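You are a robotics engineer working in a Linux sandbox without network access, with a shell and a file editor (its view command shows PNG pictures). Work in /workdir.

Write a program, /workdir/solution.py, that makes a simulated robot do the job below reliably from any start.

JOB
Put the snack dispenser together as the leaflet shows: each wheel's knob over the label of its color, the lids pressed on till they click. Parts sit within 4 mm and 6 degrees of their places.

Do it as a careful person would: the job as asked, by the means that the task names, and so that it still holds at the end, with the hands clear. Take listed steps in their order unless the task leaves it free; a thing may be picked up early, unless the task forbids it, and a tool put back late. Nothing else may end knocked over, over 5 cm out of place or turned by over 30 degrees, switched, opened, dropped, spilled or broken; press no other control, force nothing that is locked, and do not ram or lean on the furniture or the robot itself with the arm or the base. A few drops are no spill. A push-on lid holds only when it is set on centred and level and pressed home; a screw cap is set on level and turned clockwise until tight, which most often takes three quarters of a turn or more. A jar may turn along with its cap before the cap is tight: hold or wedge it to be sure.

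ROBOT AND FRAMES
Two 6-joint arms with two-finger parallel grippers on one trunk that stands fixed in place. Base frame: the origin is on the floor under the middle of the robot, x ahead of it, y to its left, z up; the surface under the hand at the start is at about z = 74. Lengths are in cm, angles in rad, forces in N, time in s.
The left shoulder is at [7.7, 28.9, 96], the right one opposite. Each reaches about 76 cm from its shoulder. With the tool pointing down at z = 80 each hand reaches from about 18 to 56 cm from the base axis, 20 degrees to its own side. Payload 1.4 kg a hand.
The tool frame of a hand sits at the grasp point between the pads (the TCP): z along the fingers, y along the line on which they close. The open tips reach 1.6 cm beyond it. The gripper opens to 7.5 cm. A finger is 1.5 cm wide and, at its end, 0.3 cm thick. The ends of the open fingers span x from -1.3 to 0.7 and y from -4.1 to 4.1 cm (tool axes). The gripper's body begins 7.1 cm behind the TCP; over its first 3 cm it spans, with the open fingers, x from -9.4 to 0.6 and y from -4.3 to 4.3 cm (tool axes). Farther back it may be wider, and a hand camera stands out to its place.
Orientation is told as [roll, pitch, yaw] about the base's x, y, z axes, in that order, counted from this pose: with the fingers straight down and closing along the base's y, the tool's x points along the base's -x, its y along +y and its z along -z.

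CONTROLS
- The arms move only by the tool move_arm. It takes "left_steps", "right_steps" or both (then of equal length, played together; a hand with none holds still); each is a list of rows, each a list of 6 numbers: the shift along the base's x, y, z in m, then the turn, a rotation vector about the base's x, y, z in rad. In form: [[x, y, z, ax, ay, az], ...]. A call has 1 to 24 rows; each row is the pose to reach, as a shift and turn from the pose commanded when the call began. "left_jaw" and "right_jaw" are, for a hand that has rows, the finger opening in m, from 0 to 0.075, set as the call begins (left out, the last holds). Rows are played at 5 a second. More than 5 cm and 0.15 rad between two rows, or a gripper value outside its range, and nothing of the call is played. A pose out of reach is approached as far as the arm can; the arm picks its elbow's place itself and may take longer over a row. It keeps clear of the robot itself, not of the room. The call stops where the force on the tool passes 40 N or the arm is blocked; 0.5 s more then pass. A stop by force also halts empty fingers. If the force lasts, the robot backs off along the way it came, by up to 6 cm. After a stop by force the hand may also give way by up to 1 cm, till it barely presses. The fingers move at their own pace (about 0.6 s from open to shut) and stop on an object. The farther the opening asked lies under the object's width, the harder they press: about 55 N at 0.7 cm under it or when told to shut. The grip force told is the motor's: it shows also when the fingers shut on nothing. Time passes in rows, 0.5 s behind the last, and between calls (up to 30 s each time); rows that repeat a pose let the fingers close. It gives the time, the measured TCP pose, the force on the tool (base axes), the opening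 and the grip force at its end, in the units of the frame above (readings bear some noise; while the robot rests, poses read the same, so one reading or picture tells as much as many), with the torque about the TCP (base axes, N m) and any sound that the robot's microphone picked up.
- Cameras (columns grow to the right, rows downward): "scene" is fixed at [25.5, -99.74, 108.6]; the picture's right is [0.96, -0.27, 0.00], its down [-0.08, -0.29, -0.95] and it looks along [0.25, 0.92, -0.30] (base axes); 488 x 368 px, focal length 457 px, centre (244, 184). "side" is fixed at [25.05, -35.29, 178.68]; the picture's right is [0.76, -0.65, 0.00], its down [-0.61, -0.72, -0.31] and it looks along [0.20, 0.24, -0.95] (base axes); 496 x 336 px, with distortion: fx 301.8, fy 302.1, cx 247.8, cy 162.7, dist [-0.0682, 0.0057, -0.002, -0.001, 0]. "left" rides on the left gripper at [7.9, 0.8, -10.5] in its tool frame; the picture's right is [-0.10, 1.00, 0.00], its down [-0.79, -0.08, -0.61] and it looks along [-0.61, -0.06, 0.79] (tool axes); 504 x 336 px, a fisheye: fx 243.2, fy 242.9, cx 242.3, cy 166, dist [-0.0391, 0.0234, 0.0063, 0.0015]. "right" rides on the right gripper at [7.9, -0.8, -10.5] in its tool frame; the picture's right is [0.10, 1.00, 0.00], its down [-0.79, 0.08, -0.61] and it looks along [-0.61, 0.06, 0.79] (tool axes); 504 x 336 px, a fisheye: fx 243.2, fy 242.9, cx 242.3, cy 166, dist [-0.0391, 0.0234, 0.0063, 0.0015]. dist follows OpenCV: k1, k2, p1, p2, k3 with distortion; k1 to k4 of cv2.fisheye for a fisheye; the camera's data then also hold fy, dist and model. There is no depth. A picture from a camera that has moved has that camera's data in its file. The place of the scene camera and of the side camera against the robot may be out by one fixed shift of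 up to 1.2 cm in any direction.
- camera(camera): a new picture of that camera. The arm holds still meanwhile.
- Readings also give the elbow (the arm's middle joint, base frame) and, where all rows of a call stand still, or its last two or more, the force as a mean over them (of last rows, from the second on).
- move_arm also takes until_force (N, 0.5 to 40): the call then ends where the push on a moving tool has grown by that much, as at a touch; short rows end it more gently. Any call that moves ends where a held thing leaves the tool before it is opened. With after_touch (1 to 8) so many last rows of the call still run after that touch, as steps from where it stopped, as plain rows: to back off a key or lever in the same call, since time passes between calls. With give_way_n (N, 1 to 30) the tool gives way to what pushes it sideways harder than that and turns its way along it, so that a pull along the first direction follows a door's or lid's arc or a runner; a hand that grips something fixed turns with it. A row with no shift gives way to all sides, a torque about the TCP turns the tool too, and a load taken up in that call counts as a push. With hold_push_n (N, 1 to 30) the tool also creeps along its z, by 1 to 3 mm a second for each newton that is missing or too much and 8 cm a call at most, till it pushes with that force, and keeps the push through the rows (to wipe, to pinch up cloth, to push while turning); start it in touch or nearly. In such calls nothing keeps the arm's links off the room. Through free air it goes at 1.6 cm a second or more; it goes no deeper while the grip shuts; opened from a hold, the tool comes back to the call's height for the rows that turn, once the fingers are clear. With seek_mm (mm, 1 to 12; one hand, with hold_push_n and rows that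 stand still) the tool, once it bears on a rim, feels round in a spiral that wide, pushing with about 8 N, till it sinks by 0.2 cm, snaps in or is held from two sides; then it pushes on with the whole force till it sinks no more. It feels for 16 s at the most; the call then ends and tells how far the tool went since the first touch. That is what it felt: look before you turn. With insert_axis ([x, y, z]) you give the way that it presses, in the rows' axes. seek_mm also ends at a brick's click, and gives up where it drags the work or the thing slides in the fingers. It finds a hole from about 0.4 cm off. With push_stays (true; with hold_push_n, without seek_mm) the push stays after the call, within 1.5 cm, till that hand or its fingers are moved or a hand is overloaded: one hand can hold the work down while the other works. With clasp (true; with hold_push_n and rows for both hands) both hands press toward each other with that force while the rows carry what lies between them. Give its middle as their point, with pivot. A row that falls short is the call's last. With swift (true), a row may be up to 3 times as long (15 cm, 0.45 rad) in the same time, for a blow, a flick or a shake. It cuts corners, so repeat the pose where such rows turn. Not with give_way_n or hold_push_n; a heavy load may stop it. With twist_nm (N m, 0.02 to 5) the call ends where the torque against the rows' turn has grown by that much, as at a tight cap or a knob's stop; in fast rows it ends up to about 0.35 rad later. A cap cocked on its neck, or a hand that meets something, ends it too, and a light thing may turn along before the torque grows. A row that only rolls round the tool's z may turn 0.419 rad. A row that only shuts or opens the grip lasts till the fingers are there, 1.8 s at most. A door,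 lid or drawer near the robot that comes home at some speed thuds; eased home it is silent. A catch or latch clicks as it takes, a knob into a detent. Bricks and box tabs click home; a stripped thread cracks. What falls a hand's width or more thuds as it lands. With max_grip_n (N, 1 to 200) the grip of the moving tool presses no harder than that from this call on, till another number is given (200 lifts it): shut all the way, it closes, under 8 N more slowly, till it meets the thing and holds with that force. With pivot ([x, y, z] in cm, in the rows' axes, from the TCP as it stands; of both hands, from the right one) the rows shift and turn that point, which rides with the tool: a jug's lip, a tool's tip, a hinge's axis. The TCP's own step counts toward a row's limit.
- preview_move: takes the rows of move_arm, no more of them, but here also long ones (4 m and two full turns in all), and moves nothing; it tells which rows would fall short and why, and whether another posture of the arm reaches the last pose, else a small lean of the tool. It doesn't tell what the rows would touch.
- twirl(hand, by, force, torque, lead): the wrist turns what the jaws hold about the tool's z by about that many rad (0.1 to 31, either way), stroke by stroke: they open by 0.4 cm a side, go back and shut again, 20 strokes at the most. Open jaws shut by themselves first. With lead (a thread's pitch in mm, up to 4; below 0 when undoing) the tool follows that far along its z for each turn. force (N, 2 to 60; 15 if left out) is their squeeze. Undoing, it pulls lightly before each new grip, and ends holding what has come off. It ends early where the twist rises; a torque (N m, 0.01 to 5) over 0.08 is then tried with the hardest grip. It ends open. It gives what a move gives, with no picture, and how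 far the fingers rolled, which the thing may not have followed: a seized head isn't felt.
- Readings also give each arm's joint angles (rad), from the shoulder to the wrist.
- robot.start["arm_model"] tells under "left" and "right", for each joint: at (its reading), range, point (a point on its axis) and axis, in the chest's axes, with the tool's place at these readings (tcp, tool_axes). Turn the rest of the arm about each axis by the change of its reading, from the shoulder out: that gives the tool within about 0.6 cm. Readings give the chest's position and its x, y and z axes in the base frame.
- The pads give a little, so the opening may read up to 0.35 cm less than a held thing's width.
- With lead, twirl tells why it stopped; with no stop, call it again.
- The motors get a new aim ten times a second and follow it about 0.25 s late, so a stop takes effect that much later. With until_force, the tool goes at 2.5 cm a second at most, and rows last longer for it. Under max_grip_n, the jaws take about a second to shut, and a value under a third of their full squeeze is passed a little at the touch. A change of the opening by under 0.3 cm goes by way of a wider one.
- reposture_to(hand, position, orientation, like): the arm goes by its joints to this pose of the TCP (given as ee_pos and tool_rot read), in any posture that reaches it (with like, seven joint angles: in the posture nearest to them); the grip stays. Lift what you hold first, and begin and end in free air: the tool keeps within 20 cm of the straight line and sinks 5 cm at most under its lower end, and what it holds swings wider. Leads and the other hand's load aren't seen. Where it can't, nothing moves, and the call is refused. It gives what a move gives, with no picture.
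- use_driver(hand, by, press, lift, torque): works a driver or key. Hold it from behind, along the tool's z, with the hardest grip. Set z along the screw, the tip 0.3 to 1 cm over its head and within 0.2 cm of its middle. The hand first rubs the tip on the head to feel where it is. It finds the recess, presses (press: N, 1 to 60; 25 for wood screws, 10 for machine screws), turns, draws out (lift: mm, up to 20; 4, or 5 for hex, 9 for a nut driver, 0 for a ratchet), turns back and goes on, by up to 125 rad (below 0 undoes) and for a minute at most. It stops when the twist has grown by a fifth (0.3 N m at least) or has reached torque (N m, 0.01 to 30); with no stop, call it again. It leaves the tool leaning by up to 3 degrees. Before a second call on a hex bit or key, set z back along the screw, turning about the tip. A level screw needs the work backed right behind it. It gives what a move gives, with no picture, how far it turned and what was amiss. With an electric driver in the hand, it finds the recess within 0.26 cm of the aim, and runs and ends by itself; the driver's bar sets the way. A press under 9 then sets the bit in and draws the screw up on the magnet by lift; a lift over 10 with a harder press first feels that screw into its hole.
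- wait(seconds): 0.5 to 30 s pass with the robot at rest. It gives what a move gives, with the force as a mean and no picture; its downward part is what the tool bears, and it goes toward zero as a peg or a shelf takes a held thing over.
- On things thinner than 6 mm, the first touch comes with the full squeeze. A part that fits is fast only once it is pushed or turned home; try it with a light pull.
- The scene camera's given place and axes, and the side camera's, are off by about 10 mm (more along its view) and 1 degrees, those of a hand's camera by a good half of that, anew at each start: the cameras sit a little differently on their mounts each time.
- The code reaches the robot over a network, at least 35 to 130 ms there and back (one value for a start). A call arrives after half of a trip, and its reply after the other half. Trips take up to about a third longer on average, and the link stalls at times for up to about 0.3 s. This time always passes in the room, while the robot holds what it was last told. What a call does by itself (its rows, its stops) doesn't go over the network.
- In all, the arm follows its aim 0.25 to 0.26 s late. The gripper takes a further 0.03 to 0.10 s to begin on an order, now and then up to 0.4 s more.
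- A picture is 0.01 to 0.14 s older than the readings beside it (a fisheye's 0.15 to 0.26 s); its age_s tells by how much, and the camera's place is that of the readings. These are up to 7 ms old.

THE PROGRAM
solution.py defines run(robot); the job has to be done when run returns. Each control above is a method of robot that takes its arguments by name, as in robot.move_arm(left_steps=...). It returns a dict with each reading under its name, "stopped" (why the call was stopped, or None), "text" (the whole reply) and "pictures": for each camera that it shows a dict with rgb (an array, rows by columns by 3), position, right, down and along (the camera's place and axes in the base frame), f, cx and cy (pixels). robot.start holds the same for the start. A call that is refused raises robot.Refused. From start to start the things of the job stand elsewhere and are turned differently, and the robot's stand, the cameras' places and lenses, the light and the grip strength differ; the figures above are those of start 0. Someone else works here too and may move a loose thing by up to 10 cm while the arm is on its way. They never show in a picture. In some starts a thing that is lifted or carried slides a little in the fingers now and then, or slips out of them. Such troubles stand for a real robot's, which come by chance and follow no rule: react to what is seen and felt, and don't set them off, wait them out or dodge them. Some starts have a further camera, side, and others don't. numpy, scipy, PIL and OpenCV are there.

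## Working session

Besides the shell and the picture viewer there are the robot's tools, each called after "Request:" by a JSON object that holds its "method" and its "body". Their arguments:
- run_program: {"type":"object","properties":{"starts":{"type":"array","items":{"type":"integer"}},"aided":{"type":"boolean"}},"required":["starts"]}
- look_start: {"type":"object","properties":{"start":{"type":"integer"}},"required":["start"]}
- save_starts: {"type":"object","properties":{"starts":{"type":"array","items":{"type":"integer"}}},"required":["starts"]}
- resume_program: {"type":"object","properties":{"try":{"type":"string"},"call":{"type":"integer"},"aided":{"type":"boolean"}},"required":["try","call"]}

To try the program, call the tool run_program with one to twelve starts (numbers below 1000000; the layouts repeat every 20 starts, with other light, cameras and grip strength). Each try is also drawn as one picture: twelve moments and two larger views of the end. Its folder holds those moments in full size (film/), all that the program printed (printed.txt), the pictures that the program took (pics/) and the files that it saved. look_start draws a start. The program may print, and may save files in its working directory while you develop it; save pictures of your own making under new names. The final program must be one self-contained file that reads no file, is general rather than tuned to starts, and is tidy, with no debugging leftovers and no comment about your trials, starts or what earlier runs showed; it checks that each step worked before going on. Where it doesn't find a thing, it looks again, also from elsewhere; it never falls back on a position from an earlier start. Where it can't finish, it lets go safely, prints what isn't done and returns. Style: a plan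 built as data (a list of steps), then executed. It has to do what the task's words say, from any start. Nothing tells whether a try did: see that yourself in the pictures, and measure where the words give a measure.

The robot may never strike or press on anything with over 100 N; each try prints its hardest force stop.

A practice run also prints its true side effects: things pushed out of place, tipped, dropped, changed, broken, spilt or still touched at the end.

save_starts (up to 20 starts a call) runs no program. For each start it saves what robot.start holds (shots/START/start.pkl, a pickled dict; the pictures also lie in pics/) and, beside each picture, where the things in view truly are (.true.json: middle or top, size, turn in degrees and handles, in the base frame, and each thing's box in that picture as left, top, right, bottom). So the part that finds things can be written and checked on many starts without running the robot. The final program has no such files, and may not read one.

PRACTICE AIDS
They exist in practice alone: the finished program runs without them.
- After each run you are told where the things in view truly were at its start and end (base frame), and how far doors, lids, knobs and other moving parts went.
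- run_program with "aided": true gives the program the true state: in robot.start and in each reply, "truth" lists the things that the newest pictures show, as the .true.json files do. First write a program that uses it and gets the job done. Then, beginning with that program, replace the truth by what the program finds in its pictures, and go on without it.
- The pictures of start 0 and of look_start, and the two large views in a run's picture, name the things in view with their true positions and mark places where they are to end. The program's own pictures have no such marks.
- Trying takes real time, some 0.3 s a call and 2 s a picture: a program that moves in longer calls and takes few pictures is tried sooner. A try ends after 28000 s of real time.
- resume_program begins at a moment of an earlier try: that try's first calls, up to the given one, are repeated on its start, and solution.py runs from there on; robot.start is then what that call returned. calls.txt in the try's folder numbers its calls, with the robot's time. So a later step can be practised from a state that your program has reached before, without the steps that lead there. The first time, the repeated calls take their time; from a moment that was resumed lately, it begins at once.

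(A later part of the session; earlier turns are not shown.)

```bash
cd /workdir; md5sum solution.py; wc -l solution.py; cd /workdir/dev; cat meas.py; python3 meas.py <<'EOF'
252;39.2 0.7 75.9 -74;39.1 0.7 84.9 106;36.1 11.1 80.8 -28;37.8 5.3 87.7 -75;37.1 5.0 88.5 -74;37.8 5.3 96.5 105;42.1 -9.7 80.8 -42;40.5 -3.8 87.7 106;39.8 -4.0 88.5 -73;40.5 -3.8 96.5 -73;40.5 -3.8 102.8 -73;37.8 5.3 102.8 -75
253;42.7 -1.8 75.9 -83;42.7 -1.8 84.9 -83;44.0 -12.5 80.8 -87;43.3 -6.5 87.7 -83;41.4 2.8 88.5 -82;43.3 -6.5 96.5 -83;41.4 8.9 80.8 -52;42.1 2.9 87.7 98;42.3 -6.6 88.5 -83;42.2 2.9 96.5 98;42.2 2.9 102.8 -82;43.3 -6.5 102.8 97
254;44.6 -5.5 75.9 -43;44.6 -5.5 84.9 -44;52.5 -12.9 80.8 -56;48.1 -8.8 87.7 137;40.6 -2.9 88.5 -44;48.1 -8.8 96.5 -43;36.8 1.9 80.8 -27;41.2 -2.3 87.7 136;47.7 -9.3 88.5 -43;41.3 -2.3 96.5 -44;48.1 -8.8 102.8 138;41.3 -2.3 102.8 -44
255;37.6 -2.4 75.9 112;37.6 -2.3 84.9 -68;33.6 7.7 80.8 -92;35.9 2.0 87.7 -68;40.3 -6.3 88.5 112;39.4 -6.7 96.5 112;41.7 -12.3 80.8 -74;39.4 -6.7 87.7 112;36.6 2.4 88.5 112;35.9 2.1 96.5 112;35.9 2.1 102.8 -68;39.4 -6.7 102.8 112
256;44.1 3.0 75.9 -26;44.1 3.0 84.9 154;34.4 7.8 80.8 -56;39.9 5.1 87.7 154;39.4 4.2 88.5 -26;48.3 1.0 96.5 -27;53.7 -1.8 80.8 -118;48.3 0.9 87.7 -27;47.9 0.2 88.5 -27;39.9 5.1 96.5 -26;48.3 1.0 102.8 -27;39.9 5.0 102.8 -26
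257;46.7 -8.8 75.9 -80;46.7 -8.8 84.9 -80;44.8 1.9 80.8 -42;45.9 -4.2 87.7 100;45.1 -4.4 88.5 -79;47.5 -13.4 96.5 -80;48.5 -19.4 80.8 -63;47.5 -13.4 87.7 -80;46.5 -13.6 88.5 -80;45.9 -4.2 96.5 101;47.5 -13.4 102.8 99;45.9 -4.2 102.8 -78
258;40.7 2.4 75.9 -70;40.8 2.4 84.9 -70;44.5 -7.7 80.8 -73;39.1 6.8 87.7 -70;38.2 6.5 88.5 -70;42.5 -2.0 96.5 111;37.0 12.5 80.8 -54;42.4 -2.0 87.7 110;41.7 -2.4 88.5 -70;39.1 6.8 96.5 -69;42.4 -2.0 102.8 112;39.1 6.8 102.8 -69
259;41.8 2.2 75.9 -59;41.8 2.2 84.9 -59;47.3 -7.1 80.8 -69;39.4 6.3 87.7 120;38.6 5.8 88.5 -60;39.4 6.3 96.5 -60;36.3 11.5 80.8 -41;44.3 -1.9 87.7 -59;43.6 -2.2 88.5 -59;44.3 -1.9 96.5 -59;44.3 -1.9 102.8 -58;39.4 6.3 102.8 -60
EOF
```

```text
bdf065d998590422896b8d3a7b64d4f7  solution.py
2440 solution.py
"""stdin: start; foot; bridge; leg; chute; orange; can; leg; chute; green; can; lid; lid   (x y z yaw each)"""
import sys,numpy as np
K=['foot','bridge','leg','chute','orange','can','leg','chute','green','can','lid','lid']
S={'bridge':(0,0,9.0),'leg':(10.8,0,4.9),'chute':(4.7,0,11.8),'orange':(4.7,-.8,12.6),'green':(4.7,-.8,12.6),'can':(4.7,0,20.6),'lid':(4.7,0,26.9)}
for l in sys.stdin:
    p=l.strip().split(';'); v=np.array([[float(x) for x in q.split()] for q in p[1:]]); f=v[0]; a=np.radians(f[3]); R=np.array([[np.cos(a),np.sin(a),0],[-np.sin(a),np.cos(a),0],[0,0,1]])
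    worst=(0,''); turn=(0,''); sides={}
    for k,u in zip(K[1:],v[1:]):
        r=R@(u[:3]-f[:3]); s=np.sign(r[0]); sides.setdefault(k,[]).append(int(s)); e=np.linalg.norm(r-np.array(S[k])*[s,1,1])*10
        per=360 if k in('orange','green') else 180; t=0 if k=='leg' else abs((u[3]-f[3]+per/2)%per-per/2); worst=max(worst,(round(e,1),k)); turn=max(turn,(t,k))
    print(p[0],'worst mm',worst,'deg',turn,'orange side',sides['orange'],'green',sides['green'],'pairs',all(sum(sides[k])==0 for k in('leg','chute','can','lid')))
252 worst mm (np.float64(1.3), 'lid') deg (np.float64(1.0), 'lid') orange side [-1] green [1] pairs True
253 worst mm (np.float64(1.8), 'green') deg (np.float64(1.0), 'orange') orange side [-1] green [1] pairs True
254 worst mm (np.float64(2.1), 'green') deg (np.float64(1.0), 'orange') orange side [-1] green [1] pairs True
255 worst mm (np.float64(2.5), 'orange') deg (np.float64(0.0), 'orange') orange side [-1] green [1] pairs True
256 worst mm (np.float64(1.9), 'orange') deg (np.float64(1.0), 'lid') orange side [-1] green [1] pairs True
257 worst mm (np.float64(2.3), 'green') deg (np.float64(2.0), 'lid') orange side [-1] green [1] pairs True
258 worst mm (np.float64(1.9), 'can') deg (np.float64(2.0), 'lid') orange side [-1] green [1] pairs True
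259 worst mm (np.float64(1.1), 'lid') deg (np.float64(1.0), 'orange') orange side [-1] green [1] pairs True
```

```bash
cd /workdir; ls runs | tail -30; ls runs/047_start259; ls runs/047_start259/film; ls runs/047_start259/pics | tail -8; cat dev/seq.py; cat dev/endsheet2.py
```

```text
039_start238
039_start239
041_start326
041_start327
041_start329
041_start336
042_start336
042_start340
042_start341
042_start342
043_start240
043_start241
043_start242
043_start243
043_start244
043_start245
044_start246
044_start247
044_start248
044_start249
044_start250
044_start251
046_start252
046_start253
046_start254
046_start255
047_start256
047_start257
047_start258
047_start259
calls.txt
film
film.png
pics
printed.txt
solution.py
00_0s.png
01_26s.png
02_100s.png
03_132s.png
04_189s.png
05_234s.png
06_324s.png
07_400s.png
08_549s.png
09_690s.png
10_896s.png
11_985s.png
779_left.json
779_left.png
782_right.json
782_right.png
785_right.json
785_right.png
788_right.json
788_right.png
import sys,glob,cv2,json,numpy as np
d=glob.glob(f'/workdir/runs/{sys.argv[1]}')[0]
calls=[(int(l.split()[0]),l.split()[1]) for l in open(d+'/calls.txt') if 'camera' in l]
fs=sorted([f for f in glob.glob(d+'/pics/*.png') if not f.split('/')[-1].startswith('000_')],key=lambda f:int(f.split('/')[-1].split('_')[0]))
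if len(sys.argv)==2:
    print(' '.join(f"{i}{f.split('_')[-1][0]}#{c}({','.join('%.0f'%x for x in json.load(open(f[:-4]+'.json'))['position'])})" for i,((c,t),f) in enumerate(zip(calls,fs))))
else:
    T=[]
    for i in map(int,sys.argv[2:]):
        im=np.ascontiguousarray((255*(cv2.imread(fs[i])[::-1,::-1]/255.)**.7).astype(np.uint8)); cv2.putText(im,f'{i} #{calls[i][0]} t{calls[i][1]}',(4,20),0,.7,(0,255,255),2); T.append(im)
    T+=[np.zeros_like(T[0])]*(-len(T)%3); cv2.imwrite('/workdir/v/a.png',np.vstack([np.hstack(T[i:i+3]) for i in range(0,len(T),3)]))
"""For each try: late pictures in which both knobs and both labels lie in view (by the true end pose of the foot)."""
import sys,glob,cv2,json,numpy as np
tiles=[]
for line in sys.stdin:
    d,x,y,yaw=line.split(); x,y,yaw=float(x),float(y),np.radians(float(yaw))
    d=glob.glob(f'/workdir/runs/{d}')[0]
    R=np.array([[np.cos(yaw),-np.sin(yaw),0],[np.sin(yaw),np.cos(yaw),0],[0,0,1]])
    P=np.array([[s*4.7,-5.5,z] for s in(-1,1) for z in(1.5,14.5)])@R.T+[x,y,74]
    fs=sorted([f for f in glob.glob(d+'/pics/*.png') if not f.split('/')[-1].startswith('000_')],key=lambda f:int(f.split('/')[-1].split('_')[0]))[-75:]
    best=[]
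    for f in fs:
        c=json.load(open(f[:-4]+'.json')); c=c.get('camera',c) if 'position' not in c else c
        v=P-np.array(c['position']); u=np.c_[v@c['right'],v@c['down'],v@c['along']]
        th=np.arctan2(np.hypot(u[:,0],u[:,1]),u[:,2]); px=u[:,:2]/np.hypot(u[:,0],u[:,1])[:,None]*th[:,None]*243+[242,166]
        if (px<15).any() or (px>[490,322]).any(): continue
        front=-(v.mean(0)/np.linalg.norm(v.mean(0)))@R[:,1]*-1
        im=cv2.imread(f); h=cv2.cvtColor(im,cv2.COLOR_BGR2HSV)
        sat=[(h[max(0,int(b)-16):int(b)+16,max(0,int(a)-16):int(a)+16,1]>120).mean() for a,b in px]
        best.append((min(sat)+.3*np.mean(sat)+.2*front,f,px))
    _,f,px=max(best,key=lambda b:b[0])
    im=np.ascontiguousarray((255*(cv2.imread(f)[::-1,::-1]/255.)**.7).astype(np.uint8)); cv2.putText(im,d.split('start')[1]+' '+f.split('/')[-1][:-4],(4,20),0,.7,(0,255,255),2); tiles.append(im)
tiles+=[np.zeros_like(tiles[0])]*(-len(tiles)%3)
cv2.imwrite('/workdir/v/end.png',np.vstack([np.hstack(tiles[i:i+3]) for i in range(0,len(tiles),3)]))
```

```bash
cd /workdir; for d in runs/043_start24* runs/044_start2* runs/046_start25* runs/047_start25*; do echo "== $d $(md5sum < $d/solution.py | cut -c1-8)"; cat $d/printed.txt | cut -c1-170; done
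```

```text
== runs/043_start240 bdf065d9
The dispenser is assembled.
== runs/043_start241 bdf065d9
Trouble: a thing is not where it was
The dispenser is assembled.
== runs/043_start242 bdf065d9
The dispenser is assembled.
== runs/043_start243 bdf065d9
Trouble: the canister does not go in
The dispenser is assembled.
== runs/043_start244 bdf065d9
Trouble: the chute is not where it was
The dispenser is assembled.
== runs/043_start245 bdf065d9
Trouble: the green wheel is no longer in the hand
The dispenser is assembled.
== runs/044_start246 bdf065d9
The dispenser is assembled.
== runs/044_start247 bdf065d9
Trouble: the bridge is no longer in the hand
Trouble: the canister does not go in
The dispenser is assembled.
== runs/044_start248 bdf065d9
Trouble: the leg does not go in
The dispenser is assembled.
== runs/044_start249 bdf065d9
Trouble: the bridge is not where it was
The dispenser is assembled.
== runs/044_start250 bdf065d9
Trouble: the chute is not where it was
The dispenser is assembled.
== runs/044_start251 bdf065d9
Trouble: the chute is not where it was
The dispenser is assembled.
== runs/046_start252 bdf065d9
The dispenser is assembled.
== runs/046_start253 bdf065d9
Trouble: the orange wheel is no longer in the hand
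The dispenser is assembled.
== runs/046_start254 bdf065d9
Trouble: a place is out of the left arm's reach
The dispenser is assembled.
== runs/046_start255 bdf065d9
The dispenser is assembled.
== runs/047_start256 bdf065d9
The dispenser is assembled.
== runs/047_start257 bdf065d9
The dispenser is assembled.
== runs/047_start258 bdf065d9
The dispenser is assembled.
== runs/047_start259 bdf065d9
Trouble: not in place: leg
The dispenser is assembled.
```

View /workdir/runs/047_start259/film.png

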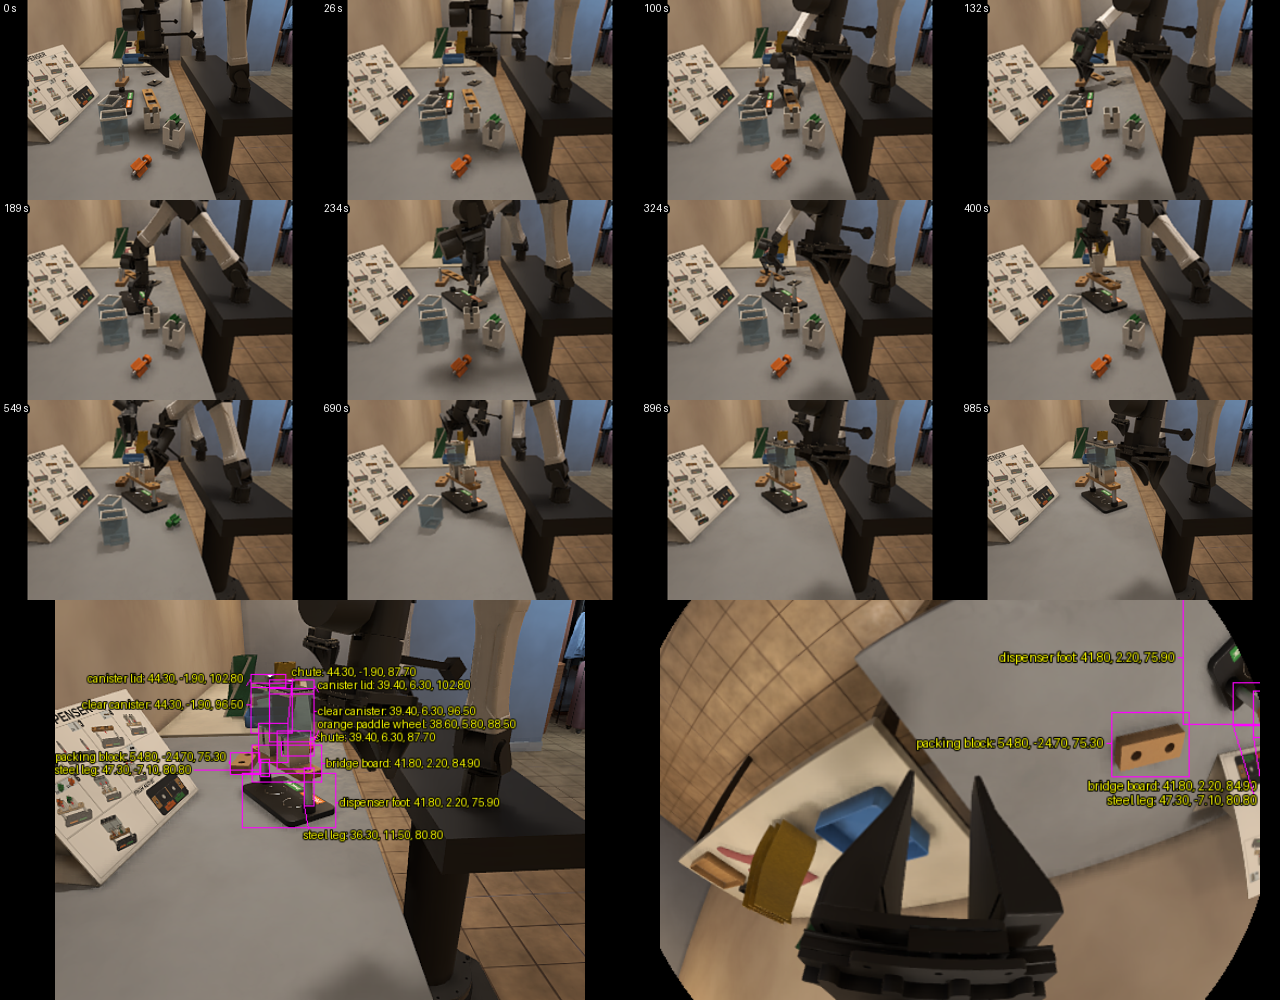

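```bash
cd /workdir/dev; sed 's/\[-75:\]/[-34:]/' endsheet2.py > endsheet3.py; python3 endsheet3.py <<'EOF'
046_start252 39.2 0.7 -74
046_start253 42.7 -1.8 -83
046_start254 44.6 -5.5 -43
046_start255 37.6 -2.4 112
047_start256 44.1 3.0 -26
047_start257 46.7 -8.8 -80
047_start258 40.7 2.4 -70
047_start259 41.8 2.2 -59
EOF
ls -la /workdir/v/end.png; for s in 046_start252 046_start253 046_start254 046_start255 047_start256 047_start257 047_start258 047_start259 044_start250; do echo $s; grep -c . /workdir/runs/$s/calls.txt; done; grep -i -n "click" /workdir/runs/047_start259/calls.txt | head
```

```text
-rw-r--r-- 1 agent agent 1883842 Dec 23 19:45 /workdir/v/end.png
046_start252
755
046_start253
897
046_start254
729
046_start255
700
047_start256
633
047_start257
668
047_start258
677
047_start259
739
044_start250
750
```

View /workdir/v/end.png

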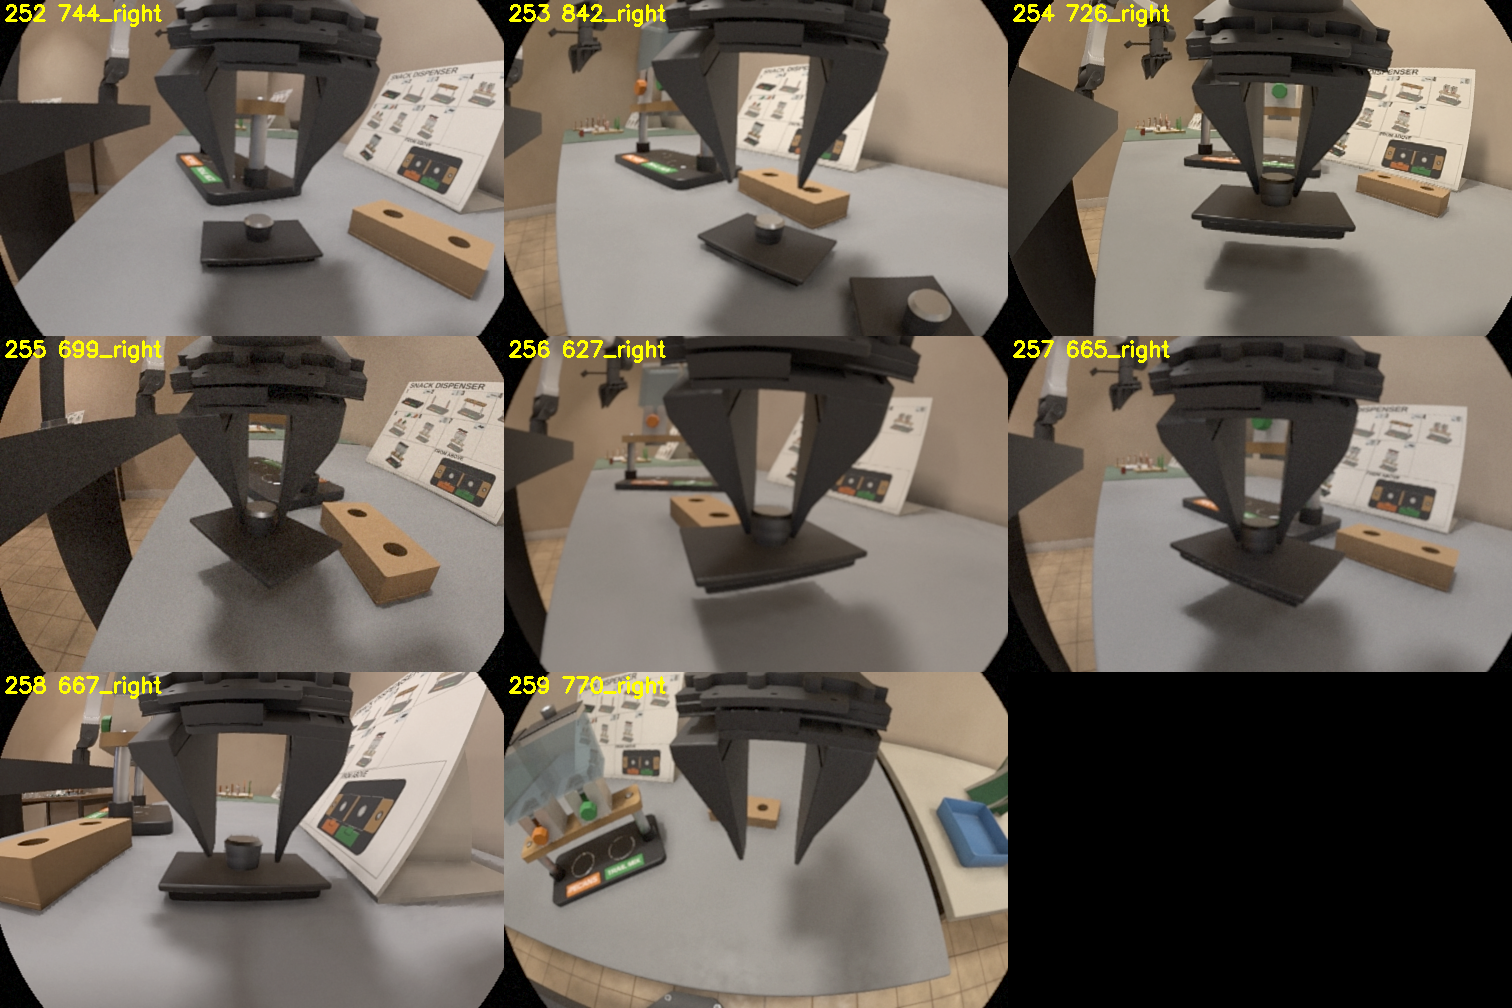

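```bash
cd /workdir; python3 - <<'EOF'
import glob,cv2,numpy as np
T=[]
for d in ['046_start252','046_start255','044_start250']:
    fs=sorted([f for f in glob.glob(f'runs/{d}/pics/*.png') if not f.split('/')[-1].startswith('000_')],key=lambda f:int(f.split('/')[-1].split('_')[0]))[-3:]
    for f in fs:
        im=cv2.imread(f); im=cv2.resize(im,(504,336)); im=np.ascontiguousarray((255*(im[::-1,::-1]/255.)**.7).astype(np.uint8)); cv2.putText(im,d[-3:]+' '+f.split('/')[-1][:-4],(4,20),0,.7,(0,255,255),2); T.append(im)
cv2.imwrite('v/a.png',np.vstack([np.hstack(T[i:i+3]) for i in range(0,9,3)]))
EOF
md5sum solution.py; python3 -m py_compile solution.py && echo ok; grep -n -E "open\(|truth|imwrite|pickle" solution.py | head
```

```text
bdf065d998590422896b8d3a7b64d4f7  solution.py
ok
```

View /workdir/v/a.png

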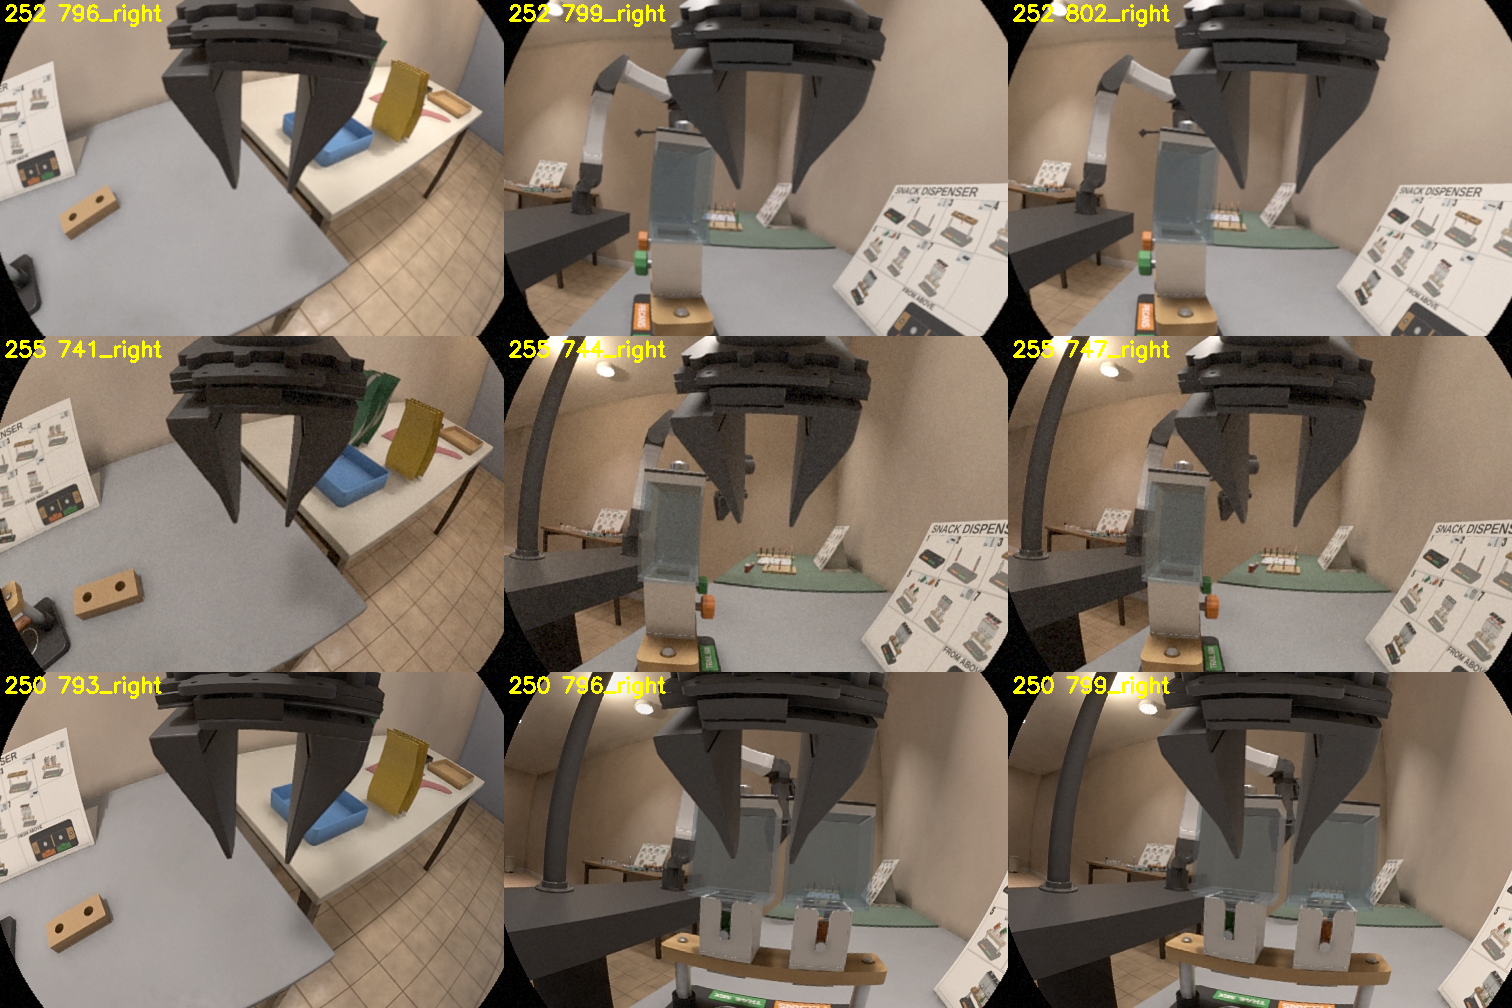

